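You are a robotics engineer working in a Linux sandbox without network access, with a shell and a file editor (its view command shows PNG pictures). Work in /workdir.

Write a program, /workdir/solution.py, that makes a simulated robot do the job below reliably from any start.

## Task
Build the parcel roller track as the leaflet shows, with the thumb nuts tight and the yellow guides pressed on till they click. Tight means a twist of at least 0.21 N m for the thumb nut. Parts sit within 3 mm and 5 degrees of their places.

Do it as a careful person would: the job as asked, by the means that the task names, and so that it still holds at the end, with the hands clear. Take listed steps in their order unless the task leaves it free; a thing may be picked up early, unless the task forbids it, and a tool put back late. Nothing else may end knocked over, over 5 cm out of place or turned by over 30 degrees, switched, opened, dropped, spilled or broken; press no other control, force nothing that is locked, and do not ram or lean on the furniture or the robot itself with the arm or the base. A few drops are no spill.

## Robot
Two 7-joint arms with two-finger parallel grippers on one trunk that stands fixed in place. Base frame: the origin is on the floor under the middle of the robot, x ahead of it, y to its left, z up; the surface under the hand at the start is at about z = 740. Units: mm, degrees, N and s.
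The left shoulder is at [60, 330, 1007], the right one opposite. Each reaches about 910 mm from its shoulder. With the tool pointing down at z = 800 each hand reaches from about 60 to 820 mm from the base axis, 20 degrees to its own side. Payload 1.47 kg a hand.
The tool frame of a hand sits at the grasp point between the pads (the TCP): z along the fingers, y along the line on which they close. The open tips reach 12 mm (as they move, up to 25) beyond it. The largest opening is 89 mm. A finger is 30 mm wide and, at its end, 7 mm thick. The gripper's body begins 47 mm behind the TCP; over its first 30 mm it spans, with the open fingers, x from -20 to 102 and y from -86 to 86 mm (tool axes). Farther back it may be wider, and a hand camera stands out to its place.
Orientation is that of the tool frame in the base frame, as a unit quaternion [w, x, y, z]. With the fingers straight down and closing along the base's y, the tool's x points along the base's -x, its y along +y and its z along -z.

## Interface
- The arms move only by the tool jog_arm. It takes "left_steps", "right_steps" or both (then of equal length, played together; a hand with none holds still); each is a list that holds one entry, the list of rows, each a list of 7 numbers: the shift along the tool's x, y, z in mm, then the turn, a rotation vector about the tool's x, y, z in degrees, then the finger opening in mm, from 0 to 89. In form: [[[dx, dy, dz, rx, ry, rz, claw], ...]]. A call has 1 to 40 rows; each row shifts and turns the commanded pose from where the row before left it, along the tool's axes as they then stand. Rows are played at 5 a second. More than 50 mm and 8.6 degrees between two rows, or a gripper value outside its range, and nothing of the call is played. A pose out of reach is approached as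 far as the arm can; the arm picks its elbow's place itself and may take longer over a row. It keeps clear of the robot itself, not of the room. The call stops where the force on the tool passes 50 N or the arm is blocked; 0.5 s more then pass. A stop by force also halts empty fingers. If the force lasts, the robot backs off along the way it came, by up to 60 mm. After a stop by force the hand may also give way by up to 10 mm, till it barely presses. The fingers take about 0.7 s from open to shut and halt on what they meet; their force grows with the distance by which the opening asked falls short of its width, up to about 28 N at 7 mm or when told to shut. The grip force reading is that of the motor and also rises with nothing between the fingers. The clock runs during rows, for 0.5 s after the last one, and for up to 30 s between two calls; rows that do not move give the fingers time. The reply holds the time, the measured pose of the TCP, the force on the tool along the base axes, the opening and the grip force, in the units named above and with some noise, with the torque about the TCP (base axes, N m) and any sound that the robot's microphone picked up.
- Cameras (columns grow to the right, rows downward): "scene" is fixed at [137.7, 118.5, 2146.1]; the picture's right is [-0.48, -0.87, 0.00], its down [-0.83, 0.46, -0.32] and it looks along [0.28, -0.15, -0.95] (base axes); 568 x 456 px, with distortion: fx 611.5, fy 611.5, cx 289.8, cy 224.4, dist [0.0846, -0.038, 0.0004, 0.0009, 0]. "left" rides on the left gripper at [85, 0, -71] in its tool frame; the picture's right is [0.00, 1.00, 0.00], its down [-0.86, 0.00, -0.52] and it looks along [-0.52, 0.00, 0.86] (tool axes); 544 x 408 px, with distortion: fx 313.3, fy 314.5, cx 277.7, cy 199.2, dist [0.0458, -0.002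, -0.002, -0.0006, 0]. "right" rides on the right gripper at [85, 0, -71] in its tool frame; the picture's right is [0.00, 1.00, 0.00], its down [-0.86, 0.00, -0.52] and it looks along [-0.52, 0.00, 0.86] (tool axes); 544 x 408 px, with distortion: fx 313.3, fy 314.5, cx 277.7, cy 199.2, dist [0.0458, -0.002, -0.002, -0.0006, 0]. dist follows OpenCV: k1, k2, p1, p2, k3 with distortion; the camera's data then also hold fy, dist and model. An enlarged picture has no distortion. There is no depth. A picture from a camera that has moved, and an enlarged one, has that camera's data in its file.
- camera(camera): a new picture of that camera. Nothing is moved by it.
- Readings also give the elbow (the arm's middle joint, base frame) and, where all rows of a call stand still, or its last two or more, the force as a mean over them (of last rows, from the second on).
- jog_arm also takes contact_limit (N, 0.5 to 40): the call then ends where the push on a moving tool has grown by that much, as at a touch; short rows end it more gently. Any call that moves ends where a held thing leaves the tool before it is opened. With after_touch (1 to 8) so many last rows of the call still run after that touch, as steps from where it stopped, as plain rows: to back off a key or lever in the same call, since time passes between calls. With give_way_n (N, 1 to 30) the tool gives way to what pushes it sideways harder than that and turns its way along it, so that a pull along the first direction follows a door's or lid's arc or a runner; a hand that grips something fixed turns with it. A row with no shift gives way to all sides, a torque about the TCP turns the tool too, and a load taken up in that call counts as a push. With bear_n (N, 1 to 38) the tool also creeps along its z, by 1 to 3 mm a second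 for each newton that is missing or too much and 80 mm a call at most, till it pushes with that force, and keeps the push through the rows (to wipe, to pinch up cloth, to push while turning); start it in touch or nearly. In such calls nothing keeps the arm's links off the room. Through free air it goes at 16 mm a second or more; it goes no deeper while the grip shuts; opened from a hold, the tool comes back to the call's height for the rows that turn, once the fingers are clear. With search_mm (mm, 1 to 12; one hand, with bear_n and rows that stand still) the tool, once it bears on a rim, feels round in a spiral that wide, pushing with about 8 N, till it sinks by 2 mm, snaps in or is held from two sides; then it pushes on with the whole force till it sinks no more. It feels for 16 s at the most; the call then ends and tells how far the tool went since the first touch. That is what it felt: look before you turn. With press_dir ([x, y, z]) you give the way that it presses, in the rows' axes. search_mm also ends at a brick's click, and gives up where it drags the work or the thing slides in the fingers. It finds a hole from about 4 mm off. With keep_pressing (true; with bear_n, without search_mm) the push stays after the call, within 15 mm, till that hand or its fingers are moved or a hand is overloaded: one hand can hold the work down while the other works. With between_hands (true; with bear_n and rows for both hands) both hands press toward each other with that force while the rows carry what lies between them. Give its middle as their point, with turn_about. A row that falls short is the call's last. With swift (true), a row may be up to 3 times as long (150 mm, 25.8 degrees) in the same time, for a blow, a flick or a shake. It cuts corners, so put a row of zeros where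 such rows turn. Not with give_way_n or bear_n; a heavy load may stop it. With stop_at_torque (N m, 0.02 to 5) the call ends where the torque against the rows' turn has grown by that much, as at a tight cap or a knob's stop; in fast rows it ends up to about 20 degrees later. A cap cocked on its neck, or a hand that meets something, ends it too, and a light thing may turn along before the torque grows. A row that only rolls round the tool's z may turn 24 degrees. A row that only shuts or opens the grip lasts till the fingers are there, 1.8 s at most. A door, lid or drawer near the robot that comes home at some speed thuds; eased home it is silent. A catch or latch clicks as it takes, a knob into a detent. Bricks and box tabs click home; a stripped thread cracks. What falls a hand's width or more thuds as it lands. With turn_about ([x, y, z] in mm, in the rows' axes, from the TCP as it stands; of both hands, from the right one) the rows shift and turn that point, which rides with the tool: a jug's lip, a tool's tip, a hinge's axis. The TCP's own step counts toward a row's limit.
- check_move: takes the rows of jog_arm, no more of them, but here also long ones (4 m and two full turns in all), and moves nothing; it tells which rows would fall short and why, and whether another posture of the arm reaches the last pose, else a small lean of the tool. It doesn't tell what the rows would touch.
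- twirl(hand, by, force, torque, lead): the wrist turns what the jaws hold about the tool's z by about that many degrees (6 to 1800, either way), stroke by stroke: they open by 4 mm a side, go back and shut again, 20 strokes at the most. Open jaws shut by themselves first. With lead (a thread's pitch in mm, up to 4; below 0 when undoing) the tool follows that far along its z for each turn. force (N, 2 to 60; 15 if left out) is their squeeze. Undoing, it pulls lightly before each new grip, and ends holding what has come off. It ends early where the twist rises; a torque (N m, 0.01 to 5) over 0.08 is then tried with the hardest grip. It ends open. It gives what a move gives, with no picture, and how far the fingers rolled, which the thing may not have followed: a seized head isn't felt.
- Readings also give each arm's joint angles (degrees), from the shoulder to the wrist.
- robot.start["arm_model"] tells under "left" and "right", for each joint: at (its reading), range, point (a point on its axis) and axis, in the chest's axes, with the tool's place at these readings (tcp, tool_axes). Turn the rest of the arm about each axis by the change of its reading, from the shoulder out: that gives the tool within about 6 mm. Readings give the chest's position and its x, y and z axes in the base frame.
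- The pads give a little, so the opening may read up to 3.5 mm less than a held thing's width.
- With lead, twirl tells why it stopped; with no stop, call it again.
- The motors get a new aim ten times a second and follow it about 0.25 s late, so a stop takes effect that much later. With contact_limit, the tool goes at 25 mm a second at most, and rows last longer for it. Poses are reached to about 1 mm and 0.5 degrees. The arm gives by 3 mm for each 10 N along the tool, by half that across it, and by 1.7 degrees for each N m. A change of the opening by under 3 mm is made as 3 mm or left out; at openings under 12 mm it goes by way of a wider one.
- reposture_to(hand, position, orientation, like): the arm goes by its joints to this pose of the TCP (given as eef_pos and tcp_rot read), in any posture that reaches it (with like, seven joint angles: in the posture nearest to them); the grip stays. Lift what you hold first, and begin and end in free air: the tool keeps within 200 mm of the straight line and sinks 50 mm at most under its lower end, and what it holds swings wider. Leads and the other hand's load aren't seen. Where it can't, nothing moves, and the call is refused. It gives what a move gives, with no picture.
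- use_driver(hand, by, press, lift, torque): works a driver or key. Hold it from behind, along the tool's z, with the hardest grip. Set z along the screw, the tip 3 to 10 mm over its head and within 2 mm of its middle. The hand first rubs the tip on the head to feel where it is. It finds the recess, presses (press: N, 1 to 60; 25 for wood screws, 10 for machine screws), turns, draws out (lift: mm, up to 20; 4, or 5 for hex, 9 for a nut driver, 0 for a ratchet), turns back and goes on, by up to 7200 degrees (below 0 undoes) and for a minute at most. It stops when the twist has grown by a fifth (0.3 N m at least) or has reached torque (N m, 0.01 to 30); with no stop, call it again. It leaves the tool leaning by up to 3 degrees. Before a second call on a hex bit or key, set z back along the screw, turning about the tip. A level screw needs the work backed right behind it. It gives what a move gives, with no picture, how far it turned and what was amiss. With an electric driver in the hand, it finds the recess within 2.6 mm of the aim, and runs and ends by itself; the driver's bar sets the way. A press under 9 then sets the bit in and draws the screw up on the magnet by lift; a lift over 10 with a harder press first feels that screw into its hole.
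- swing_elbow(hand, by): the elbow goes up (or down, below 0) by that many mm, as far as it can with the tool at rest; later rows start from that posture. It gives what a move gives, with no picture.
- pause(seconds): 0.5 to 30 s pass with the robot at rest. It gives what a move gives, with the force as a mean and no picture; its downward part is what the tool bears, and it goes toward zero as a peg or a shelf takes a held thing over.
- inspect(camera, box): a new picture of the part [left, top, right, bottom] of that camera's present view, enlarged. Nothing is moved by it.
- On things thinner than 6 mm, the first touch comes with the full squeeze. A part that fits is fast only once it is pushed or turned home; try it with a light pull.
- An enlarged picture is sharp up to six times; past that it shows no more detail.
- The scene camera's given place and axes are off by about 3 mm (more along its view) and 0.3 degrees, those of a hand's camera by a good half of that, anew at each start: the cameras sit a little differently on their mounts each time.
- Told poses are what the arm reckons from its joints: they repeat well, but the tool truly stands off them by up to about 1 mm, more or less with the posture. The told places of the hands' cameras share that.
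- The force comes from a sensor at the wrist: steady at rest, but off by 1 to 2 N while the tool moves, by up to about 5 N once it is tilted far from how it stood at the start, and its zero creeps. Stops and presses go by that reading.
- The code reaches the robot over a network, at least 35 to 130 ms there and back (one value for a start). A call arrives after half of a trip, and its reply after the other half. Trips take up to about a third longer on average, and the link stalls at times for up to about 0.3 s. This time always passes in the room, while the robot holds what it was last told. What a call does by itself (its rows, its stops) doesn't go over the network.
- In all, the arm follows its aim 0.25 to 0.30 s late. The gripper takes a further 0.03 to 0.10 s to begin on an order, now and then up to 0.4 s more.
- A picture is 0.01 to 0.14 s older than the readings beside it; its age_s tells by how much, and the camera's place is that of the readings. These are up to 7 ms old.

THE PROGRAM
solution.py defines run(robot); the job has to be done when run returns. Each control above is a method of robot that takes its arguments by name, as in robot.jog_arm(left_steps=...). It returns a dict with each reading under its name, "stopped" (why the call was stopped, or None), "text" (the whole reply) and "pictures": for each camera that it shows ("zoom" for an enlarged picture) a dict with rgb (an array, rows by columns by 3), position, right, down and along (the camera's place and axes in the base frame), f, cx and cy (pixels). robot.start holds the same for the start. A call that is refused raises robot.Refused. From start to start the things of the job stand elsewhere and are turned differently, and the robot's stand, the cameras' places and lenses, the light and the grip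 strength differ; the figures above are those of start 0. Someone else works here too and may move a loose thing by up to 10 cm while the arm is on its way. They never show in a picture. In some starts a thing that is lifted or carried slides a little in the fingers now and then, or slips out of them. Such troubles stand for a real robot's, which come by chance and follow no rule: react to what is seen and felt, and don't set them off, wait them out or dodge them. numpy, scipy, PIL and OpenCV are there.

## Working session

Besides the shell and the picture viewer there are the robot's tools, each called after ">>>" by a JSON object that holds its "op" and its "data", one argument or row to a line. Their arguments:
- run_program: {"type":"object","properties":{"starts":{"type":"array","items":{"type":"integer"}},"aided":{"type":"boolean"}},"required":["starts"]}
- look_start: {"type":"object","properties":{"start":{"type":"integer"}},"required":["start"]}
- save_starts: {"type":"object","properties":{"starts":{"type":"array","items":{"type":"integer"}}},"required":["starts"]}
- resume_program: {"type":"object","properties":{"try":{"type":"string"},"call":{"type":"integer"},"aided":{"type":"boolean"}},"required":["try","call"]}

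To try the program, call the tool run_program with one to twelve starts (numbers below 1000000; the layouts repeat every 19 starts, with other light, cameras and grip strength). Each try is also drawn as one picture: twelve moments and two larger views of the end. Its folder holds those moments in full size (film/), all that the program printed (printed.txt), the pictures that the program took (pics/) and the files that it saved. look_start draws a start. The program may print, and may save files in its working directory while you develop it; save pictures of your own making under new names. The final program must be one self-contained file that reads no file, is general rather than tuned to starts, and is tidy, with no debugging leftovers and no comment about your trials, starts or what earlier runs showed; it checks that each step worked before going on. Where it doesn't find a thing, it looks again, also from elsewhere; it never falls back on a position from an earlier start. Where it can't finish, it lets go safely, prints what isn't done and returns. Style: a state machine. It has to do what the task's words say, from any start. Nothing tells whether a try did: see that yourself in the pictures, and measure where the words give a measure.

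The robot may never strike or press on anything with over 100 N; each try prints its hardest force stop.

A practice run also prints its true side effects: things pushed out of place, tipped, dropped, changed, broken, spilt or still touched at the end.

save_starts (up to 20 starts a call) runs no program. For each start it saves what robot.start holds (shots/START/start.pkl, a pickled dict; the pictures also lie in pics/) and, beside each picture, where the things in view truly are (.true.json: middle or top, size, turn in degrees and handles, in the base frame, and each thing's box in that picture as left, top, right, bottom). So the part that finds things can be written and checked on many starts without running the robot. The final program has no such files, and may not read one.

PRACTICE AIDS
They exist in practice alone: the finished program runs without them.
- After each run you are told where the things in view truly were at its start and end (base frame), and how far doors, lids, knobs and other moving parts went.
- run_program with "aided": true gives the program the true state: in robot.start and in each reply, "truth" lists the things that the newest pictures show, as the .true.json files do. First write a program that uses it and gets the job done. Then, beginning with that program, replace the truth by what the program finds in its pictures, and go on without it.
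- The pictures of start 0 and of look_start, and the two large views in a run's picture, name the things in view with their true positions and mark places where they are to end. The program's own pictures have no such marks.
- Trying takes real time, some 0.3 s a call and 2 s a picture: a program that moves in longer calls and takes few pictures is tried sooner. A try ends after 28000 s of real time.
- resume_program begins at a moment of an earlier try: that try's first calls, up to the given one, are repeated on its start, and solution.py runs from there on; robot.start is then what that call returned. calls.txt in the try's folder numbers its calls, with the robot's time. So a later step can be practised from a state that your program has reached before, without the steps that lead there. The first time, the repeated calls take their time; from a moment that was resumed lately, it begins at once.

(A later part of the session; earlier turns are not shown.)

```bash
cd /workdir; cat dev/src/40_arm.py dev/src/50_plan.py
```

```text
# --------------------------------------------------------------------------------------------
# Arms
# --------------------------------------------------------------------------------------------

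DOWN = turn(x=180)
WIDE_OPEN = 89.0
ARM_STRETCH, WRIST_OFFSET, WRIST_TO_TCP, ROLL_LIMIT = 640.0, 76.0, 247.0, 150.0
GIVE_DOWN, GIVE_ACROSS = 0.4, 0.15      # mm per N
PARK_JOINTS = [-30, -10, 0, 130, 0, 60, 0]


class Trouble(Exception):
    """A step did not work; the job has to look at the table again."""


def tool_pose(position, heading, lean=0.0):
    """Fingers down and the camera toward heading; lean tips the fingers toward the camera's side."""
    return shift(*position) @ turn(z=heading) @ DOWN @ turn(y=lean)


class Arm:
    """One arm with its gripper and camera. aim is the pose last commanded."""

    def __init__(self, robot, side):
        self.robot, self.side, self.reading = robot, side, robot.start
        chest = make_pose(robot.start["chest position"], np.transpose(robot.start["chest axes"]))
        self.shoulder = place(chest, robot.start["arm_model"][side]["point"][0])
        outward = math.copysign(1.0, self.shoulder[1])
        self.park_pose = tool_pose(self.shoulder + (200, 190 * outward, -7), 30 * outward)
        self.aim, self.opening = self.pose, self.width
        self.mount_fix, self.clicks = None, 0
        self.lens = self.view_of(robot.start["pictures"][side])

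    @property
    def pose(self):
        w, x, y, z = self.reading[self.side + "_tcp_rot"]
        return make_pose(self.reading[self.side + "_eef_pos"],
                         Rotation.from_quat([x, y, z, w]).as_matrix())

    @property
    def width(self):
        return float(self.reading[self.side + "_width"])

    @property
    def force(self):
        return np.array(self.reading[self.side + "_contact_force"], float)

    @property
    def torque(self):
        return np.array(self.reading[self.side + "_wrist_torque"], float)

    @property
    def parked(self):
        return apart(self.aim, self.park_pose) < 20

    @property
    def grips(self):
        """Whether the fingers are shut on something."""
        return self.opening == 0 and self.width > 3

    def azimuth(self, point):
        return heading_of(point - self.shoulder)

    def slack(self, tool):
        """By how many mm the pose lies within reach; below 0 it does not."""
        wrist = tool[:3, 3] - WRIST_TO_TCP * tool[:3, 2] - self.shoulder
        x, y, z = wrist @ tool[:3, :3]
        if abs(math.degrees(math.atan2(y, x))) > ROLL_LIMIT:
            return -100.0
        return ARM_STRETCH - math.hypot(z, math.hypot(x, y) - WRIST_OFFSET)

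    def strain(self, tool):
        """A cost for working at the pose and just above it; infinite out of reach."""
        slack = min(self.slack(tool), self.slack(raised(tool, 50)) + 4)
        if slack < 5:
            return math.inf
        return max(30 - slack, 0) / 15 + abs(wrap(heading_of(tool[:3, 0]) - self.azimuth(tool[:3, 3]))) / 120

    def path(self, start, end, shares):
        """Poses on the line from start to end; the camera swings round the far side of the wrist."""
        ends = []
        for pose in (start, end):
            axis = np.cross((0, 0, -1), pose[:3, 2])
            angle = math.degrees(math.atan2(np.linalg.norm(axis), -pose[2, 2]))
            tilt = axis * angle / max(np.linalg.norm(axis), 1e-12)
            outward = self.azimuth(pose[:3, 3])
            heading = outward + wrap(heading_of((turn(*-tilt) @ pose)[:3, 0]) - outward)
            ends.append(np.r_[pose[:3, 3], tilt, heading])
        return [twist(mix[:6]) @ turn(z=mix[6]) @ DOWN
                for mix in (ends[0] + share * (ends[1] - ends[0]) for share in shares)]

    def eased(self, start, end, step):
        """One pose per row, at most step apart, that starts and ends gently."""
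        coarse = self.path(start, end, np.linspace(0, 1, 9))
        swing = sum(np.linalg.norm(untwist(invert(a) @ b)[3:]) for a, b in zip(coarse, coarse[1:]))
        needed = max(apart(start, end) / step, swing / 7.8)
        for count in itertools.count(1):
            rank = np.arange(1, count + 1)
            sizes = np.minimum(0.4 * np.minimum(rank, rank[::-1]), 1.0)
            if sizes.sum() >= needed:
                return self.path(start, end, sizes.cumsum() / sizes.sum())

    def rows_to(self, poses, opening=None):
        """The rows that lead through the poses; they become the aim."""
        self.opening = self.opening if opening is None else float(opening)
        rows = []
        for pose in poses:
            rows.append([*untwist(invert(self.aim) @ pose).round(5).tolist(), self.opening])
            self.aim = pose
        return rows

    def play(self, rows, **options):
        """Plays the rows. Returns whether a touch that was asked for ended them."""
        for first in range(0, len(rows), 40):
            steps = {self.side + "_steps": [rows[first:first + 40]]}
            self.reading = self.robot.jog_arm(**steps, **options)
            self.clicks += bool(re.search("heard.*(snap|click)", self.reading["text"]))
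            why = self.reading["stopped"]
            if why and options and "as was asked" in why:
                return True
            if why:
                self.aim = self.pose
                raise Trouble(f"the {self.side} arm stopped: {why}")
        return False

    def move(self, *stations, opening=None, step=45.0):
        """Goes through free air by way of the stations. The fingers move once it has left the first."""
        rows = []
        for station in stations:
            if not np.allclose(station, self.aim):
                rows += self.rows_to([*self.eased(self.aim, station, step), station])
            self.opening = self.opening if opening is None else float(opening)
        self.play(rows or self.rows_to([self.aim] * 2))
        miss = untwist(invert(self.aim) @ self.pose)
        if np.linalg.norm(miss[:3]) > 6 or np.linalg.norm(miss[3:]) > 3:
            self.aim = self.pose
            raise Trouble(f"the {self.side} arm fell short")
        self.aim = self.aim @ twist(miss * (1.0 if np.linalg.norm(miss[:3]) > 1.8 else 0.2))

    def feel(self, offset, limit, step=3.0):
        """Shifts the tool by offset until something pushes back. Returns whether it did."""
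        start, offset = self.aim, np.asarray(offset, float)
        count = math.ceil(np.linalg.norm(offset) / step)
        rows = self.rows_to([shift(*offset * k / count) @ start for k in range(1, count + 1)])
        touched = self.play(rows, contact_limit=limit)
        if touched:
            gone = (self.pose[:3, 3] - start[:3, 3]) @ offset / (offset @ offset)
            self.aim = shift(*offset * gone) @ start
        return touched

    def press(self, force):
        """From a touch, pushes down up to this force or till it clicks, and eases off again."""
        idle, clicks = self.force, self.clicks
        for _ in range(25):
            push = self.force - idle
            if self.clicks > clicks or push[2] >= force:
                break
            down = np.clip(GIVE_DOWN * (force - push[2]), 1.5, 4.0)
            self.play(self.rows_to([shift(*GIVE_ACROSS * push[:2], -down) @ self.aim] * 3))
        self.play(self.rows_to([*self.eased(self.aim, self.pose, 20), self.pose]))

    def set_fingers(self, opening):
        self.play(self.rows_to([self.aim] * 2, opening))

    def reposture(self, pose):
        x, y, z, w = Rotation.from_matrix(pose[:3, :3]).as_quat().tolist()
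        self.reading = self.robot.reposture_to(hand=self.side, position=pose[:3, 3].tolist(),
                                               orientation=[w, x, y, z], like=PARK_JOINTS)
        self.aim = pose if apart(pose, self.pose) < 3 else self.pose

    def view_of(self, picture):
        """The picture as a view, with the camera's mount corrected and the fingers masked."""
        view = View(picture)
        if self.mount_fix is not None:
            view.pose = view.pose @ self.mount_fix
        view.blind = view.mask([place(self.pose, corners) for corners in finger_blocks(self.width)])
        return view

    def look(self):
        self.reading = self.robot.camera(camera=self.side)
        picture = self.reading["pictures"][self.side]
        if self.mount_fix is None and self.width > WIDE_OPEN - 1:
            self.calibrate(View(picture))
        return self.view_of(picture)

    def calibrate(self, view):
        """Finds how the camera truly sits from where it sees the wide open fingers."""
        nominal = self.pose @ CAMERA_TILT
        rough = search(view, OPEN_FINGER_TIPS, nominal, (6, 6, 6, 0, 0, 0))
        fit = refine([view], OPEN_FINGER_TIPS, rough, (4, 4, 4, 0.05, 0.05, 0.2), prior=nominal)
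        if fit.match > 0.55:
            self.mount_fix = invert(view.pose) @ nominal @ invert(fit.pose) @ view.pose

    def viewpoint(self, corners, heading):
        """The best tool pose from which the camera sees all the corners, or None."""
        centre, found = corners.mean(axis=0), []
        outward = self.azimuth(centre)
        for way, lean, distance in itertools.product(
                (outward, *(heading + 45 * k for k in range(-4, 4))),
                (0, 15, 30, 45), (170, 210, 250, 300, 360)):
            tool = tool_pose((0, 0, 0), way, lean)
            camera = tool @ CAMERA_IN_TOOL
            ray = camera[:3, :3] @ (0, -0.1, 1)
            tool[:3, 3] = centre - distance * ray - camera[:3, 3]
            self.lens.pose = tool @ CAMERA_IN_TOOL
            if (tool[2, 3] > 850 and self.slack(tool) > 3
                    and self.lens.shows(self.lens.pixel(corners), 14).all()):
                cost = distance / 100 + abs(wrap(way - heading)) / 45 + abs(lean - 10) / 25
                found.append((cost, tool))
        return min(found, key=lambda entry: entry[0])[1] if found else None


def scene_view(robot):
    """The scene camera's whole picture, put together from enlarged parts."""
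    whole = robot.camera(camera="scene")["pictures"]["scene"]
    height, width = whole["rgb"].shape[:2]
    boxes = [[round(left * width), round(top * height),
              round((left + 0.375) * width), round((top + 0.375) * height)]
             for left, top in itertools.product((0.0, 0.3125, 0.625), repeat=2)]
    return stitch(whole, [robot.inspect(camera="scene", box=box)["pictures"]["zoom"] for box in boxes])
# --------------------------------------------------------------------------------------------
# Planning
# --------------------------------------------------------------------------------------------

LEANS = (0, 10, -10, 20, -20, 30, 45, 60)
RELEASE_GAP = 6.0                       # by which the fingers open to let go
MEETING = shift(450, 0, 950)            # where one hand passes a part to the other
STROKE, THREAD_PITCH = 70.0, 1.25


@dataclass
class Plan:
    """How an arm takes a part, and where the part is to go."""
    arm: Arm
    part: Part
    grip: np.ndarray        # the tool's pose
    goal: np.ndarray        # the part's pose
    cost: float
    opening: float = WIDE_OPEN

    @property
    def held(self):
        return invert(self.grip) @ self.part.pose


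def tilt_of(tool):
    return angle_between(tool[:3, 2], (0, 0, -1))


def grip_pose(lie, pose, spot, flip=0, lean=0):
    """The tool's pose that grips a part at a spot along its x."""
    inset = 5.0
    return (pose @ shift(spot, 0, lie.shape.high[2] - lie.depth + inset) @ turn(z=flip) @ DOWN
            @ turn(y=lean) @ shift(z=inset - tip_reach(lie.width)))


def unrolled(pose):
    """The pose turned about its x until its y is level."""
    return pose @ turn(x=-math.degrees(math.atan2(pose[2, 1], pose[2, 2])))


def grips(arm, part):
    """The ways in which the arm can grip the part, as plans without a goal."""
    lie = part.lie
    for way in range(0, 180, 30) if lie.is_round else (0,):
        turned = replace(part, pose=unrolled(part.pose @ turn(z=way)))
        for spot, flip, lean in itertools.product(lie.spots, (0, 180), LEANS):
            grip = grip_pose(lie, turned.pose, spot, flip, lean)
            cost = arm.strain(grip) + abs(spot) / 30 + abs(lean) / 15 + 0.5 * arm.parked
            if cost < math.inf:
                yield Plan(arm, turned, grip, None, cost)


def make_room(plan, things, goal_things=None):
    """Sets the plan's opening and lifts its grip so that the hand is clear. Returns whether it is."""
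    lie, lean = plan.part.lie, math.asin(min(1.0, abs(plan.held[2, 0])))
    for plan.opening in lie.width + np.array((20.0, 13.0, 8.0)):
        hands = np.vstack([hand_points(plan.opening), hand_points(lie.width)])
        lift = max(0.0, overlap(things, place(plan.grip, hands), 1.0))
        if goal_things:
            hand = place(plan.goal @ invert(plan.held), hand_points(lie.width + RELEASE_GAP))
            lift = max(lift, overlap(goal_things, hand, 0.5) / max(goal_rise(plan), 1e-3))
        grip = raised(plan.grip, lift)
        own = overlap([(lie.shape, plan.part.pose)], place(grip, hand_points(plan.opening)), 0.0)
        if lift <= 15 * math.sin(lean) + 2 and own <= 0:
            plan.grip, plan.cost = grip, plan.cost + lift / 4
            return True
    return False


def goal_rise(plan):
    """How much higher the hand stands at the goal for each mm that it grips higher."""
    return float(plan.goal[2, :3] @ plan.part.pose[2, :3])


def cheapest(plans, is_clear, tries=150):
    """The cheapest of the plans that is clear. The test may add to a plan's cost."""
    best = None
    for plan in sorted(plans, key=lambda plan: plan.cost)[:tries]:
        if best and plan.cost >= best.cost:
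            break
        if is_clear(plan) and (not best or plan.cost < best.cost):
            best = plan
    return best


def carry_cost(arm, grip, tool):
    if tilt_of(tool) > 50:
        return math.inf
    return arm.strain(tool) + tilt_of(tool) / 30 + angle_between(grip[:3, 0], tool[:3, 0]) / 180


def plan_carry(arms, part, goals, table):
    """The best plan that takes the part to one of the goals, which are (cost, pose) pairs."""
    plans = []
    for plan in (plan for arm in arms for plan in grips(arm, part)):
        to_tool = invert(plan.held)
        for cost, goal in goals:
            cost += plan.cost + carry_cost(plan.arm, plan.grip, goal @ to_tool)
            if cost < math.inf:
                plans.append(replace(plan, goal=goal, cost=cost))
    things = table.things(but=part)
    return cheapest(plans, lambda plan: make_room(plan, things, things))


def slot_goals(table, slot):
    """The poses in which a part may be brought to the slot; a long one may come a little rolled."""
    seat = table.bed @ table.seat(slot)
    ways = range(0, 360, 30) if slot.kind is NUT else (0, 180)
    rolls = (0, 3, -3, 6, -6, 9, -9, 12, -12) if slot.kind.is_long else (0,)
    return [(abs(roll) / 2.5, raised(seat, slot.kind.proud) @ turn(z=way) @ turn(x=roll))
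            for way in ways for roll in rolls]


def mat_goals(table, part, tipped=False, count=8):
    """Poses on free spots of the mat, near where both arms reach. tipped stands the part's x up."""
    shape, goals = part.lie.shape, []
    half = shape.size.max() / 2 + 25, 40 if part.kind.is_long else shape.size.max() / 2 + 25
    room = block(*(np.linspace(-h, h, round(h / 3)) for h in half), (0.5,))
    height = shape.high[0 if tipped else 2]
    things = table.things(but=part)
    spots = [(apart(spot, MEETING @ shift(z=-200)) / 100 + way / 30, spot) for x, y, way in
             itertools.product(range(-400, 401, 30), range(-190, 100, 20), (0, 90))
             for spot in [table.room @ shift(x, y, MAT_Z - BED_Z) @ turn(z=way)]]
    for cost, spot in sorted(spots, key=lambda entry: entry[0]):
        points = place(spot, room)
        on_mat = all(within(MAT_RANGES, point) for point in place(invert(table.room), points[[0, -1]]))
        if on_mat and overlap(things, points, 0.0) <= 0:
            goals += [(cost, raised(spot, height) @ turn(z=way) @ turn(y=-90 * tipped))
                      for way in ((0, 180) if part.kind.is_long else range(0, 360, 45))]
            count -= 1
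        if not count:
            break
    return goals


def plan_set_down(arm, part, held, goals, table):
    """The best of the goals for a part that is in the hand already, or None."""
    plans = [Plan(arm, part, goal @ invert(held), goal, cost + carry_cost(arm, arm.aim, goal @ invert(held)))
             for cost, goal in goals]
    hand, things = hand_points(round(part.lie.width + RELEASE_GAP)), table.things()
    best = cheapest([plan for plan in plans if plan.cost < math.inf],
                    lambda plan: overlap(things, place(plan.grip, hand), 0.0) < 1.5)
    return best.goal if best else None


def taker_grip(part, pose, spot):
    """The upright pose of a part held at the meeting, and the other hand's grip beside spot."""
    upright = pose @ turn(x=part.lie.roll)
    along = (pose @ shift(spot))[:3, 3] - pose[:3, 3]
    spot = -math.copysign(75, along @ upright[:3, 0])
    return upright, grip_pose(part.kind.upright, upright, spot, 0 if upright[0, 0] > 0 else 180)


def plan_turn_over(arms, part, table):
    """The best plan by which one hand offers a long part so that the other gets it upright."""
    plans = []
    for giver, taker in (arms, arms[::-1]):
        roll = -math.copysign(part.lie.roll / 2, giver.shoulder[1])
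        for plan, way in itertools.product(grips(giver, part), (0, 180)):
            goal = MEETING @ turn(x=roll) @ turn(z=way)
            offer, spot = goal @ invert(plan.held), invert(plan.held)[0, 3]
            upright, take = taker_grip(part, goal, spot)
            if (abs(spot) > 54 and upright[2, 2] > -0.1 and offer[0, 0] > 0.9
                    and min(giver.slack(offer), taker.slack(take)) > 20):
                plans.append(replace(plan, goal=goal, cost=plan.cost - abs(spot) / 20))
    things = table.things(but=part)
    return cheapest(plans, lambda plan: make_room(plan, things))


def plan_stroke(arms, point, table, slot):
    """The arm and the tool's pose, in mid stroke, for turning a nut that is gripped at point.

    The fingers close across the rail; where the reach is short the tool leans outward.
    """
    plans = []
    for arm, way, tilt in itertools.product(arms, (0, 180), (0, 4, 8, 12, 16)):
        outward = turn(z=arm.azimuth(point))
        tool = (shift(*point) @ outward @ turn(y=-tilt) @ invert(outward)
                @ turn(z=heading_of(table.bed[:3, 0]) + way) @ DOWN @ shift(z=-21.3))
        strain = max(arm.strain(tool @ turn(z=end * STROKE / 2)) for end in (-1, 1))
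        if strain < math.inf:
            plans.append(Plan(arm, None, tool, None, strain + tilt / 4 + arm.parked))
    things = table.things(but=slot)
    return cheapest(plans, lambda plan: overlap(things, place(plan.grip, hand_points(42)), 0.0) <= 0)


def plan_press(arms, point, table, slot):
    """The arm and the tool's pose for pressing on point with the tips of the shut fingers."""
    plans = []
    for arm, lean in itertools.product(arms, (0, 10, 20, 30, 40)):
        tool = tool_pose(point, arm.azimuth(point), lean) @ shift(14 * (lean > 0), 0, -tip_reach(0))
        if arm.strain(tool) < math.inf:
            plans.append(Plan(arm, None, tool, None, arm.strain(tool) + lean / 10 + arm.parked))
    things = table.things(but=slot)
    return cheapest(plans, lambda plan: overlap(things, place(plan.grip, hand_points(0)), 0.0) <= 0)


def route(arm, target, points, things, margin, level=0.0):
    """Stations up, across and down, as low as lets the tool's points pass over the things."""
    level = max(level, min(arm.aim[2, 3], target[2, 3]))
    count = 3 + round(apart(arm.aim, target) / 12 + angle_between(arm.aim[:3, 0], target[:3, 0]) / 5)
    while True:
        ends = [raised(pose, max(0.0, level - pose[2, 3])) for pose in (arm.aim, target)]
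        swept = np.vstack([place(pose, points) for pose in arm.path(*ends, np.linspace(0, 1, count))])
        lift = overlap(things, swept, margin)
        if lift <= 0:
            return [*ends, target]
        level += lift + 1


def peck_offsets(kind):
    """Small offsets from a place at which to feel for it, the nearest first."""
    steps = {tuple(np.multiply(k, np.sign(kind.pecks))) for k in itertools.product(range(-2, 3), repeat=3)}
    nearest = sorted(steps, key=lambda k: (np.dot(k, k), k))[:13]
    return [shift(x, y) @ turn(z=angle) for x, y, angle in np.multiply(nearest, kind.pecks)]
```

```bash
cd /workdir; cat dev/src/60_job.py
```

```text
# --------------------------------------------------------------------------------------------
# The job
# --------------------------------------------------------------------------------------------

MOST_TROUBLES, MOST_TRIES, MOST_STROKES = 20, 12, 42
SEEN = 0.27                 # the match from which on a thing counts as seen
TOUCH = 3.0                 # N
TIGHT = 0.27                # N m, with a margin over the 0.21 asked for
GUIDE_PUSH, STOP_PUSH = 34.0, 24.0


class State(Enum):
    FIND_BED = auto()       # find the bed, and with it the mat
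    SURVEY = auto()         # find the loose parts
    CHOOSE = auto()         # take the next place in the leaflet's order, and a part for it
    LOOK = auto()           # look at that part closely
    APPROACH = auto()       # plan, and bring the open hand over it
    GRIP = auto()
    TURN_OVER = auto()      # pass a long part that lay the wrong way up to the other hand
    SET_DOWN = auto()       # put it on the mat, to take it anew
    PLACE = auto()          # bring it to its place and feel it in
    CHECK = auto()          # see that it sits there
    TIGHTEN = auto()
    PRESS = auto()
    REVIEW = auto()         # look over the whole track after a step of the leaflet
    RECOVER = auto()        # let go and get clear after a trouble
    END = auto()


def squared(held):
    """A part's pose in the tool frame once the pads have centred and aligned it."""
    x = held[:3, 0] * (1, 0, 1) / math.hypot(held[0, 0], held[2, 0])
    y = np.array([0.0, math.copysign(1.0, held[1, 1]), 0.0])
    return make_pose(held[:3, 3] * (1, 0, 1), np.c_[x, y, np.cross(x, y)])


class Job:
    """The state machine. Each state is the method of its name, and returns the next state."""

    def __init__(self, robot):
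        self.robot = robot
        self.arms = [Arm(robot, side) for side in ("right", "left")]
        self.arm = self.arms[0]         # the one at work; the other is parked
        self.table, self.bed_known = None, False
        self.scene, self.scene_fix = None, np.eye(4)
        self.slot = self.part = self.plan = self.close_up = self.after_grip = None
        self.held = None                # the pose of self.part in the tool frame while it is held
        self.phantoms, self.reviewed, self.remarks = [], set(), []
        self.troubles = self.clicks_at_grip = 0

    def run(self):
        state = State.FIND_BED
        while state is not State.END:
            state = self.step(state)
        slots = self.table.slots if self.table else make_slots()
        left = [f"{slot.kind.name} (place {number}) is not fitted"
                for number, slot in enumerate(slots, 1) if not slot.done] + self.remarks
        print("Not done: " + "; ".join(left) if left else "The roller track is built.")

    def step(self, state):
        try:
            return getattr(self, state.name.lower())()
        except (Trouble, self.robot.Refused) as trouble:
            print(f"Trouble in {state.name}: {trouble}")
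            self.troubles += 1
            for arm in self.arms:
                if not isinstance(trouble, Trouble):
                    arm.aim = arm.pose
            if self.troubles > MOST_TROUBLES + 3:
                return State.END
            carrying = self.held is not None and self.arm.grips
            return State.SET_DOWN if carrying and state is not State.SET_DOWN else State.RECOVER

    # ---- moving and looking ----

    def go(self, arm, target, opening=None):
        """Takes the arm and its load to the target, over all that is in the way."""
        if arm is not self.arm:
            self.park()
            self.arm = arm
        things = self.table.things() if self.table else []
        points = np.vstack([hand_points(round(width)) for width in (arm.width, opening or arm.width)])
        if self.held is None:
            level = 870 if math.dist(arm.aim[:2, 3], target[:2, 3]) > 120 else 0
            arm.move(*route(arm, target, points, things, 12, level), opening=opening)
        else:
            points = np.vstack([points, place(self.held, self.part.lie.shape.skin)])
            arm.move(*route(arm, target, points, things, 9), step=30)

    def park(self):
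        if not self.arm.parked:
            self.go(self.arm, self.arm.park_pose, WIDE_OPEN)

    def view_of(self, corners, arm, heading=None):
        """A hand camera's view of the corners; that arm's if it can get there."""
        for arm in sorted(self.arms, key=lambda other: other is not arm):
            way = heading_of(arm.aim[:3, 0]) if heading is None else heading
            tool = arm.viewpoint(corners, way)
            if tool is not None:
                self.go(arm, tool, WIDE_OPEN)
                return arm.look()
        raise Trouble("no hand camera can see the place")

    def nearer_arm(self, point):
        return min(self.arms, key=lambda arm: math.dist(arm.shoulder, point))

    def overviews(self):
        """Views of the table: the scene camera's, then the hand cameras' patch by patch."""
        if self.scene is None:
            if self.table:
                self.park()
            for arm in self.arms:
                arm.reposture(arm.park_pose)
            self.scene = scene_view(self.robot)
            self.scene.pose = self.scene_fix @ self.scene.pose
        yield self.scene
        for y, x in itertools.product((-480, -160, 160, 480), (470, 700)):
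            patch = place(shift(x, y, MAT_Z), block((-110, 110), (-150, 150), (0,)))
            arm = self.nearer_arm(patch.mean(axis=0))
            if arm.viewpoint(patch, 0) is not None:
                yield self.view_of(patch, arm, 0)

    def locate_track(self, view, reach=5, but=None):
        """Updates the bed's pose from a hand camera's view of it and its rails."""
        table = self.table
        others = table.laid(NUT, ROLLER, GUIDE, STOP, but=but)
        if self.held is not None:
            others.append((self.part.lie.shape, self.arm.pose @ self.held))
        prior = shift(*table.bed[:2, 3], BED_Z) @ turn(z=heading_of(table.bed[:3, 0]))
        rough = search(view, table.track, prior, (reach, reach, 0, 0, 0, reach / 4), others)
        fit = refine([view], table.track, rough, (0.5, 0.5, 0.2, 0.01, 0.01, 0.2), others, prior)
        self.bed_known = fit.match > SEEN
        if not self.bed_known:
            raise Trouble("the bed is not where it was")
        table.bed = fit.pose

    def locate_held(self, view):
        """Updates how the part sits in the fingers, where it may have slid or swung."""
        shape, pose = self.part.lie.shape, self.arm.pose @ self.held
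        along = 0 if self.part.kind is GUIDE else 12
        rough = search(view, shape, pose, (along, 0, 10, 0, 10, 0))
        fit = refine([view], shape, rough, (along or 0.02, 0.3, 1, 0.05, 1, 0.2))
        if fit.match < SEEN:
            raise Trouble(f"the {self.part.kind.name} is not in the fingers as it was")
        self.held = invert(self.arm.pose) @ fit.pose

    def locate_laid(self, view, slot):
        """The pose, in the bed's frame, in which the view shows the slot's part; or None."""
        table, shape = self.table, slot.kind.upright.shape
        others, expected = table.assembly(but=slot), table.bed @ slot.found
        rough = search(view, shape, expected, (6, 6, 0, 0, 0, 30 if slot.kind is NUT else 2), others)
        fit = refine([view], shape, rough, (1, 1, 1, 0.1, 1, 10), others, expected)
        return invert(table.bed) @ fit.pose if fit.match > SEEN else None

    def make_plan(self):
        """How to take the part, and the state that follows the grip."""
        part, table = self.part, self.table
        if part.lie is part.kind.upright:
            plan, after = plan_carry(self.arms, part, slot_goals(table, self.slot), table), State.PLACE
        elif part.kind.is_long:
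            plan, after = plan_turn_over(self.arms, part, table), State.TURN_OVER
        else:
            plan, after = plan_carry(self.arms, part, mat_goals(table, part, True), table), State.SET_DOWN
        if plan is None:
            plan, after = plan_carry(self.arms, part, mat_goals(table, part), table), State.SET_DOWN
        return plan, after

    def update_part(self, part):
        self.table.loose = [part] + [other for other in self.table.loose if other is not self.part
                                     and not (other.kind is part.kind and clash(other, part))]
        self.part = part

    def let_go(self):
        self.arm.set_fingers(round(self.part.lie.width + RELEASE_GAP))
        self.held = None

    def finish_slot(self):
        kind, self.slot.done = self.slot.kind, True
        if kind in self.reviewed or not all(slot.done for slot in self.table.slots_of(kind)):
            return State.CHOOSE
        return State.REVIEW

    # ---- states ----

    def find_bed(self):
        self.scene = None
        view, seen = next(((view, pose) for view in self.overviews()
                           for pose in [find_bed(view)] if pose is not None), (None, None))
        if seen is None:
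            raise Trouble("the bed is nowhere to be seen")
        if self.table is None:
            self.table = Table(shift(*seen[:2, 3], BED_Z) @ turn(z=heading_of(seen[:3, 0])))
        self.table.bed = seen
        self.locate_track(self.view_of(place(seen, BED.box), self.arm, 0), reach=12)
        if view is self.scene:
            fix = self.table.bed @ invert(seen)
            self.scene_fix, view.pose = fix @ self.scene_fix, fix @ view.pose
        return State.SURVEY

    def survey(self):
        table, found = self.table, []
        wanted = next((slot.kind for slot in table.slots if slot.found is None), None)
        for view in self.overviews():
            self.scene = None
            found += [part for part in find_parts(view, table, self.phantoms)
                      if not any(clash(part, other) for other in found)]
            table.loose = list(found)
            if wanted is None or any(part.kind is wanted for part in found):
                return State.CHOOSE
        self.phantoms, self.troubles = [], self.troubles + MOST_TROUBLES // 3
        raise Trouble(f"no {wanted.name} is to be seen")

    def choose(self):
        table = self.table
        self.slot = next((slot for slot in table.slots if not slot.done), None)
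        if self.slot is None or self.slot.tries >= MOST_TRIES:
            self.park()
            return State.END
        self.slot.tries += 1
        if self.slot.found is not None:
            return State.CHECK
        parts = [part for part in table.loose if part.kind is self.slot.kind]
        if not parts:
            return State.SURVEY
        distances = [[apart(part.pose, table.bed @ slot.home) ** 2 for part in parts]
                     for slot in table.empty_slots(self.slot.kind)[:len(parts)]]
        self.part = parts[linear_sum_assignment(distances)[1][0]]
        return State.LOOK

    def look(self):
        guess, kind, table = self.part, self.part.kind, self.table
        plan, _ = self.make_plan()
        arm = plan.arm if plan else self.nearer_arm(guess.pose[:3, 3])
        heading = heading_of(plan.grip[:3, 0]) if plan else 0
        view = self.view_of(place(guess.pose, guess.lie.shape.box), arm, heading)
        part, fit = fit_resting(view, kind, guess.pose, table, True)
        if fit.match < SEEN + 0.1:
            paint_out_assembly(view, table)
            for pose in bar_candidates(view, kind.paint, kind.bar, guess.pose, [(-240, 240)] * 2, 3):
                part, fit = max((part, fit), fit_resting(view, kind, pose, table, True),
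                                key=lambda result: result[1].match)
        if fit.match < SEEN:
            self.phantoms.append(guess)
            raise Trouble(f"the {kind.name} is not where it seemed to be")
        self.close_up = view
        self.update_part(fit_closely([view], part, table))
        return State.APPROACH if apart(part.pose, guess.pose) < 25 else State.CHOOSE

    def approach(self):
        part = self.part
        plan, self.after_grip = self.make_plan()
        if plan is None:
            self.phantoms.append(part)
            raise Trouble(f"no hand can get at the {part.kind.name}")
        self.go(plan.arm, raised(plan.grip, part.lie.depth + 40), plan.opening)
        view, shape, others = plan.arm.look(), part.lie.shape, self.table.assembly()
        rough = search(view, shape, part.pose, (0 if part.kind is GUIDE else 5, 5, 0, 0, 0, 2), others)
        fit = refine([view], shape, rough, (0.1 if part.kind is GUIDE else 5, *LEVEL_SPREAD[1:]), others)
        if fit.match < SEEN:
            return State.CHOOSE
        self.update_part(fit_closely([self.close_up, view], replace(part, pose=fit.pose), self.table))
        if self.part.lie is not part.lie or apart(self.part.pose, part.pose) > 6:
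            return State.CHOOSE
        moved = unrolled(self.part.pose) @ invert(unrolled(part.pose))
        if part.lie.is_round or angle_between(moved[:3, 0], (1, 0, 0)) > 90:
            moved = shift(*self.part.pose[:3, 3] - part.pose[:3, 3])
        self.plan = replace(plan, grip=moved @ plan.grip, part=replace(plan.part, pose=moved @ plan.part.pose))
        return State.GRIP

    def grip(self):
        arm, plan, part = self.arm, self.plan, self.part
        above = part.lie.depth + 5
        arm.move(raised(plan.grip, above))
        if arm.feel((0, 0, -above), TOUCH + 1, step=4) and arm.pose[2, 3] > plan.grip[2, 3] + 4:
            raise Trouble(f"the fingers met something on their way to the {part.kind.name}")
        arm.set_fingers(0)
        if not -4.5 < arm.width - part.lie.width < 3:
            width = arm.width
            arm.set_fingers(plan.opening)
            raise Trouble(f"the fingers shut to {width} mm on the {part.kind.name}")
        self.held = squared(invert(arm.pose) @ plan.part.pose)
        self.clicks_at_grip = sum(arm.clicks for arm in self.arms)
        self.table.loose.remove(part)
        if part.kind is ROLLER:
            self.table.chocks.append(levelled(part.pose))
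        return self.after_grip

    def turn_over(self):
        giver, part = self.arm, self.part
        taker = next(arm for arm in self.arms if arm is not giver)
        offer = self.plan.goal @ invert(self.held)
        giver.move(raised(giver.aim, 70), step=30)
        giver.move(offer, step=30)
        self.locate_held(giver.look())
        upright, take = taker_grip(part, giver.pose @ self.held, invert(self.held)[0, 3])
        ready = take @ shift(z=-70)
        try:
            taker.move(ready, opening=45)
            taker.move(take @ shift(z=-30))
            if taker.feel(30 * take[:3, 2], TOUCH + 1):
                raise Trouble(f"the other hand bumped into the {part.kind.name}")
            taker.set_fingers(0)
            if not -4.5 < taker.width - part.kind.upright.width < 3:
                raise Trouble(f"the other hand missed the {part.kind.name}")
        except Trouble:
            taker.set_fingers(45)
            taker.move(ready, taker.park_pose)
            raise
        self.part, self.arm = Part(part.kind, part.kind.upright, upright), taker
        self.held, self.plan = squared(invert(taker.pose) @ upright), None
        giver.set_fingers(50)
        giver.move(giver.aim @ shift(z=-70), giver.park_pose)
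        return State.SET_DOWN

    def set_down(self):
        arm, part, table = self.arm, self.part, self.table
        tipped = self.plan is not None and abs(self.plan.goal[2, 0]) > 0.9
        goal = plan_set_down(arm, part, self.held, mat_goals(table, part, tipped), table)
        if goal is None:
            raise Trouble(f"there is no room to set the {part.kind.name} down")
        self.go(arm, raised(goal, 25) @ invert(self.held))
        self.locate_held(arm.look())
        arm.move(raised(goal, 8) @ invert(self.held))
        arm.feel((0, 0, -20), TOUCH, step=2)
        self.let_go()
        table.loose.append(Part(part.kind, part.kind.upright, goal @ turn(y=90)) if tipped
                           else replace(part, pose=goal))
        arm.move(raised(arm.aim, 45))
        return State.CHOOSE if self.bed_known else State.FIND_BED

    def place(self):
        arm, slot, table, kind = self.arm, self.slot, self.table, self.slot.kind
        in_bed = invert(table.bed) @ self.plan.goal
        leeway = 3.2 + kind.upright.shape.high[1] * abs(in_bed[2, 1]) * (kind is not ROLLER)
        self.go(arm, raised(self.plan.goal, kind.entry + 10) @ invert(self.held))
        for peck in peck_offsets(kind):
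            view = arm.look()
            self.locate_held(view)
            self.locate_track(view)
            tool = table.bed @ in_bed @ peck @ invert(self.held)
            hand = place(tool, hand_points(round(kind.upright.width + RELEASE_GAP)))
            if arm.slack(tool) < 0 or overlap(table.things(), hand, 0.0) > 2:
                raise Trouble(f"the {kind.name} has slid too far in the fingers")
            arm.move(raised(tool, kind.entry + 4), step=20)
            touched = arm.feel((0, 0, -kind.entry - 8), TOUCH, step=2)
            if touched and kind is STOP:
                arm.press(STOP_PUSH)
            if touched and arm.pose[2, 3] - tool[2, 3] < leeway:
                self.let_go()
                slot.found = raised(table.seat(slot), kind.proud)
                return State.CHECK
            arm.move(raised(arm.aim, tool[2, 3] + kind.entry + 10 - arm.aim[2, 3]), step=20)
        raise Trouble(f"the {kind.name} does not go into its place")

    def check(self):
        slot, table, kind = self.slot, self.table, self.slot.kind
        shape = kind.upright.shape
        view = self.view_of(place(table.bed @ slot.found, shape.box), self.arm)
        self.locate_track(view, but=slot)
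        found = self.locate_laid(view, slot)
        if found is not None:
            sideways, high, angle = table.misfit(slot, found)
            fits = sideways < 2.3 and high < kind.proud + 3.3 and angle < (2 if kind.is_long else 6)
        if found is None or not (fits or (slot.engaged and sideways < 6)):
            print(f"The {kind.name} does not sit in its place; it is taken again.")
            table.record(slot, None)
            slot.engaged = False
            return State.SURVEY
        table.record(slot, found)
        if kind is NUT:
            return State.TIGHTEN
        return State.PRESS if kind in (GUIDE, STOP) else self.finish_slot()

    def tighten(self):
        slot, table = self.slot, self.table
        height = float(np.clip(slot.found[2, 3] - slot.home[2, 3], 0, NUT.proud))
        point = place(table.bed @ slot.home, (0, 0, NUT.upright.shape.high[2] - 7 + height))
        plan = plan_stroke(self.arms, point, table, slot)
        if plan is None:
            raise Trouble("no hand can turn the thumb nut")
        arm, middle, opening = plan.arm, plan.grip, 42
        arc = [turn(z=angle) for angle in np.linspace(-STROKE / 2, STROKE / 2, 4)]
        self.go(arm, raised(middle @ arc[-1], 25), opening)
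        if arm.feel((0, 0, -25), TOUCH + 1, step=4):
            raise Trouble("the fingers met something on their way to the thumb nut")
        arm.set_fingers(opening)
        idle_force, idle_torque, slot.engaged = arm.force, arm.torque, True
        for _ in range(MOST_STROKES):
            rows = arm.rows_to([arm.aim, *(middle @ step for step in arc[::-1])], opening)
            rows += arm.rows_to([middle @ step for step in (arc[0], arc[0], *arc[1:], arc[-1], arc[-1])], 0)
            arm.play(rows)
            if not -4.5 < arm.width - NUT.upright.width < 5:
                raise Trouble("the thumb nut is not between the fingers")
            force = arm.force - idle_force
            torque = arm.torque - idle_torque + np.cross(arm.pose[:3, 3] - point, force) / 1000
            if torque[2] >= TIGHT:
                arm.set_fingers(opening)
                slot.found = slot.home
                return self.finish_slot()
            sink = min(height, THREAD_PITCH * STROKE / 360)
            height, middle = height - sink, shift(*GIVE_ACROSS / 2 * force[:2], -sink) @ middle
        raise Trouble("the thumb nut does not get tight")

    def press(self):
        slot, table, kind = self.slot, self.table, self.slot.kind
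        top = place(table.bed @ slot.found, (0, 0, kind.upright.shape.high[2]))
        plan = plan_press(self.arms, top, table, slot)
        if plan is None:
            raise Trouble(f"no hand can press on the {kind.name}")
        arm, slot.engaged = plan.arm, True
        self.go(arm, raised(plan.grip, 20), 0)
        if not arm.feel((0, 0, -30), TOUCH, step=2):
            raise Trouble(f"the {kind.name} is not under the fingers")
        arm.press(GUIDE_PUSH if kind is GUIDE else STOP_PUSH)
        high = arm.pose[2, 3] - plan.grip[2, 3] + slot.found[2, 3] - slot.home[2, 3]
        arm.move(raised(arm.aim, 25))
        if high > 2.8 or (kind is GUIDE and sum(arm.clicks for arm in self.arms) == self.clicks_at_grip):
            raise Trouble(f"the {kind.name} has not gone home")
        slot.found = raised(slot.found, slot.home[2, 3] - slot.found[2, 3])
        return self.finish_slot()

    def review(self):
        table, kind = self.table, self.slot.kind
        view = self.view_of(place(table.bed, BED.box), self.arm, 0)
        self.locate_track(view)
        self.reviewed.add(kind)
        self.remarks = []
        for slot in table.slots:
            if slot.found is not None:
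                found = self.locate_laid(view, slot)
                sideways, high, angle = table.misfit(slot, found) if found is not None else [math.inf] * 3
                if sideways < 3 and high < 3 and angle < 5:
                    if slot.kind is RAIL and kind is NUT:
                        table.record(slot, found)
                elif slot.kind is kind:
                    slot.done = False
                else:
                    self.remarks.append(f"a {slot.kind.name} may have left its place")
        return State.CHOOSE

    def recover(self):
        arm, self.scene = self.arm, None
        if self.held is not None and arm.grips:
            arm.feel((0, 0, TABLE_Z - arm.aim[2, 3]), TOUCH, step=4)
        self.held = None
        arm.set_fingers(min(round(arm.width + RELEASE_GAP), WIDE_OPEN))
        self.park()
        if self.troubles > MOST_TROUBLES:
            return State.END
        return State.SURVEY if self.bed_known else State.FIND_BED


def run(robot):
    Job(robot).run()
```

```bash
cd /workdir; cat dev/vt.py; ls runs | tail -8; ls runs/016_start1; sed -n 1,15p runs/016_start1/calls.txt; cat shots/0/pics/*scene.true.json | head -60
```

```text
# helpers for looking at fits while developing
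import sys,glob,json,pickle,os
src=''.join(open(f).read()+'\n\n' for f in sorted(glob.glob('/workdir/dev/src/*.py')))
open('/tmp/sol.py','w').write(src); sys.path.insert(0,'/tmp')
from sol import *
from PIL import Image
np.set_printoptions(suppress=True,precision=2,linewidth=200)
BEDS={0:(635,-120),7:(635,-120),16:(635,-120),1:(735,30),2:(685,-70),10:(685,-70),11:(685,-70),18:(685,-70),3:(635,30),4:(635,-70),14:(635,-70),5:(585,-20),6:(685,-120),17:(685,-120),8:(685,-170),15:(685,-170),9:(585,-120),12:(635,-20),13:(685,-20)}
def load(path):
    d=json.load(open(path[:-4]+'.json')); d['rgb']=np.array(Image.open(path).convert('RGB')); return d
def draw(view,items,scale=2,crop=None,others=()):
    im=cv2.resize((255*(view.rgb/255)**0.7).astype(np.uint8),None,fx=scale,fy=scale,interpolation=cv2.INTER_CUBIC)
    im[cv2.resize(view.blind,im.shape[1::-1],interpolation=cv2.INTER_NEAREST)>0,2]=120
    allp=[]
    for shape,pose in items:
        o=view.outline(shape,pose,others)
        if not len(o.points): continue
        uv=o.pixels(pose); r=o.response(uv[:,None])[:,0]; allp.append(uv)
        for p,q in zip(uv,r):
            cv2.circle(im,tuple(int(v) for v in ((p+.5)*scale-.5)*16),12,(int(255*(1-q)),int(255*q),0),-1,cv2.LINE_AA,4)
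    if crop and allp:
        a=np.vstack(allp); lo=np.maximum((a.min(0)-crop)*scale,0).astype(int); hi=((a.max(0)+crop)*scale).astype(int); im=im[lo[1]:hi[1],lo[0]:hi[0]]
    return im
def sheet(ims,cols,out='/workdir/view/a.png',cell=None):
    if cell: ims=[cv2.resize(i,None,fx=min(cell[0]/i.shape[1],cell[1]/i.shape[0]),fy=min(cell[0]/i.shape[1],cell[1]/i.shape[0]),interpolation=cv2.INTER_AREA) for i in ims]
    W=max(i.shape[1] for i in ims);H=max(i.shape[0] for i in ims); M=np.zeros((H*((len(ims)+cols-1)//cols),W*cols,3),np.uint8)
    for k,i in enumerate(ims): M[k//cols*H:k//cols*H+i.shape[0],k%cols*W:k%cols*W+i.shape[1]]=i
    Image.fromarray(M).save(out)
def show(p): return np.r_[p[:3,3],Rotation.from_matrix(p[:3,:3]).as_euler('xyz',degrees=True)]
def unpack(d):
    v=View.__new__(View); v.pose=d['pose'].copy(); v.focus=d['focus']; v.centre=d['centre']; v.dist=d['dist']; v.blind=d['blind']
    v.rgb=cv2.GaussianBlur(d['raw'].astype(np.float32),(0,0),0.7) if 'raw' in d else d['rgb'].astype(np.float32); return v
def datas(): 
    for f in sorted(glob.glob('/workdir/runs/*/data.pkl')): yield int(f.split('start')[1].split('/')[0]),pickle.load(open(f,'rb'))
def truebed(s): return shift(*BEDS[s%19],756)@turn(z=-90)
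KINDS=(RAIL,NUT,ROLLER,GUIDE,STOP)
NM={"rail":"notched rail","thumb nut":"thumb nut","roller":"steel roller","side guide":"side guide","end stop":"end stop"}
013_start18
013_start4
013_start6
015_start7
016_start1
016_start11
016_start14
016_start4
calls.txt
data.pkl
film
film.png
pics
printed.txt
solution.py
1 3.6 s reposture_to
2 7.1 s reposture_to
3 7.2 s camera
4 7.3 s inspect
5 7.4 s inspect
6 7.5 s inspect
7 7.6 s inspect
8 7.7 s inspect
9 7.8 s inspect
10 7.9 s inspect
11 8.0 s inspect
12 8.1 s inspect
13 8.4 s camera
14 13.4 s jog_arm
15 13.5 s camera
{"time_s": 0.0, "things": [{"name": "notched rail", "centre": [585.0, -355.0, 766.0], "size": [332.0, 26.0, 34.0], "yaw": 0.0, "tilt": 0, "foot_top_z": [749.0, 783.0], "box": [330, 109, 409, 222]}, {"name": "notched rail", "centre": [585.0, -415.0, 766.0], "size": [332.0, 26.0, 34.0], "yaw": 0.0, "tilt": 0, "foot_top_z": [749.0, 783.0], "box": [350, 99, 430, 211]}, {"name": "steel roller", "centre": [673.0, 120.0, 761.0], "size": [25.0, 25.0, 142.0], "yaw": -90.0, "tilt": 90, "foot_top_z": [747.0, 776.0], "box": [164, 197, 175, 213]}, {"name": "steel roller", "centre": [497.0, 120.0, 761.0], "size": [25.0, 25.0, 142.0], "yaw": -90.0, "tilt": 90, "foot_top_z": [747.0, 776.0], "box": [215, 298, 228, 312]}, {"name": "steel roller", "centre": [673.0, 178.0, 761.0], "size": [25.0, 25.0, 142.0], "yaw": -90.0, "tilt": 90, "foot_top_z": [747.0, 776.0], "box": [142, 207, 170, 247]}, {"name": "steel roller", "centre": [497.0, 178.0, 761.0], "size": [25.0, 25.0, 142.0], "yaw": -90.0, "tilt": 90, "foot_top_z": [747.0, 776.0], "box": [185, 300, 206, 324]}, {"name": "steel roller", "centre": [673.0, 236.0, 761.0], "size": [25.0, 25.0, 142.0], "yaw": -90.0, "tilt": 90, "foot_top_z": [747.0, 776.0], "box": [119, 219, 142, 256]}, {"name":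 "steel roller", "centre": [497.0, 236.0, 761.0], "size": [25.0, 25.0, 142.0], "yaw": -90.0, "tilt": 90, "foot_top_z": [747.0, 776.0], "box": [155, 299, 183, 338]}, {"name": "steel roller", "centre": [673.0, 294.0, 761.0], "size": [25.0, 25.0, 142.0], "yaw": -90.0, "tilt": 90, "foot_top_z": [747.0, 776.0], "box": [96, 230, 126, 283]}, {"name": "end stop", "centre": [470.0, -260.0, 780.0], "size": [12.0, 50.0, 62.0], "yaw": -90.0, "tilt": 0, "foot_top_z": [749.0, 811.0], "box": [352, 202, 370, 229]}, {"name": "side guide", "centre": [585.0, -475.0, 759.0], "size": [256.0, 14.0, 21.0], "yaw": 0.0, "tilt": 0, "foot_top_z": [749.0, 770.0], "box": [380, 98, 439, 185]}, {"name": "side guide", "centre": [532.0, -561.0, 759.0], "size": [256.0, 14.0, 21.0], "yaw": -154.0, "tilt": 0, "foot_top_z": [749.0, 770.0], "box": [405, 113, 419, 126]}, {"name": "thumb nut", "centre": [513.0, -78.0, 767.0], "size": [31.0, 31.0, 37.0], "yaw": 110.0, "tilt": 0, "foot_top_z": [749.0, 786.0], "box": [278, 230, 291, 244]}, {"name": "thumb nut", "centre": [407.0, -180.0, 767.0], "size": [31.0, 31.0, 37.0], "yaw": 92.0, "tilt": 0, "foot_top_z": [749.0, 786.0], "box": [338, 248, 352, 262]}, {"name": "thumb nut", "centre": [411.0, 3.0, 767.0], "size": [31.0, 31.0, 37.0], "yaw": -49.0, "tilt": 0, "foot_top_z": [749.0, 786.0], "box": [268, 284, 282, 299]}, {"name": "thumb nut", "centre": [494.0, -211.0, 767.0], "size": [31.0, 31.0, 37.0], "yaw": -84.0, "tilt": 0, "foot_top_z": [749.0, 786.0], "box": [331, 211, 344, 225]}]}
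```

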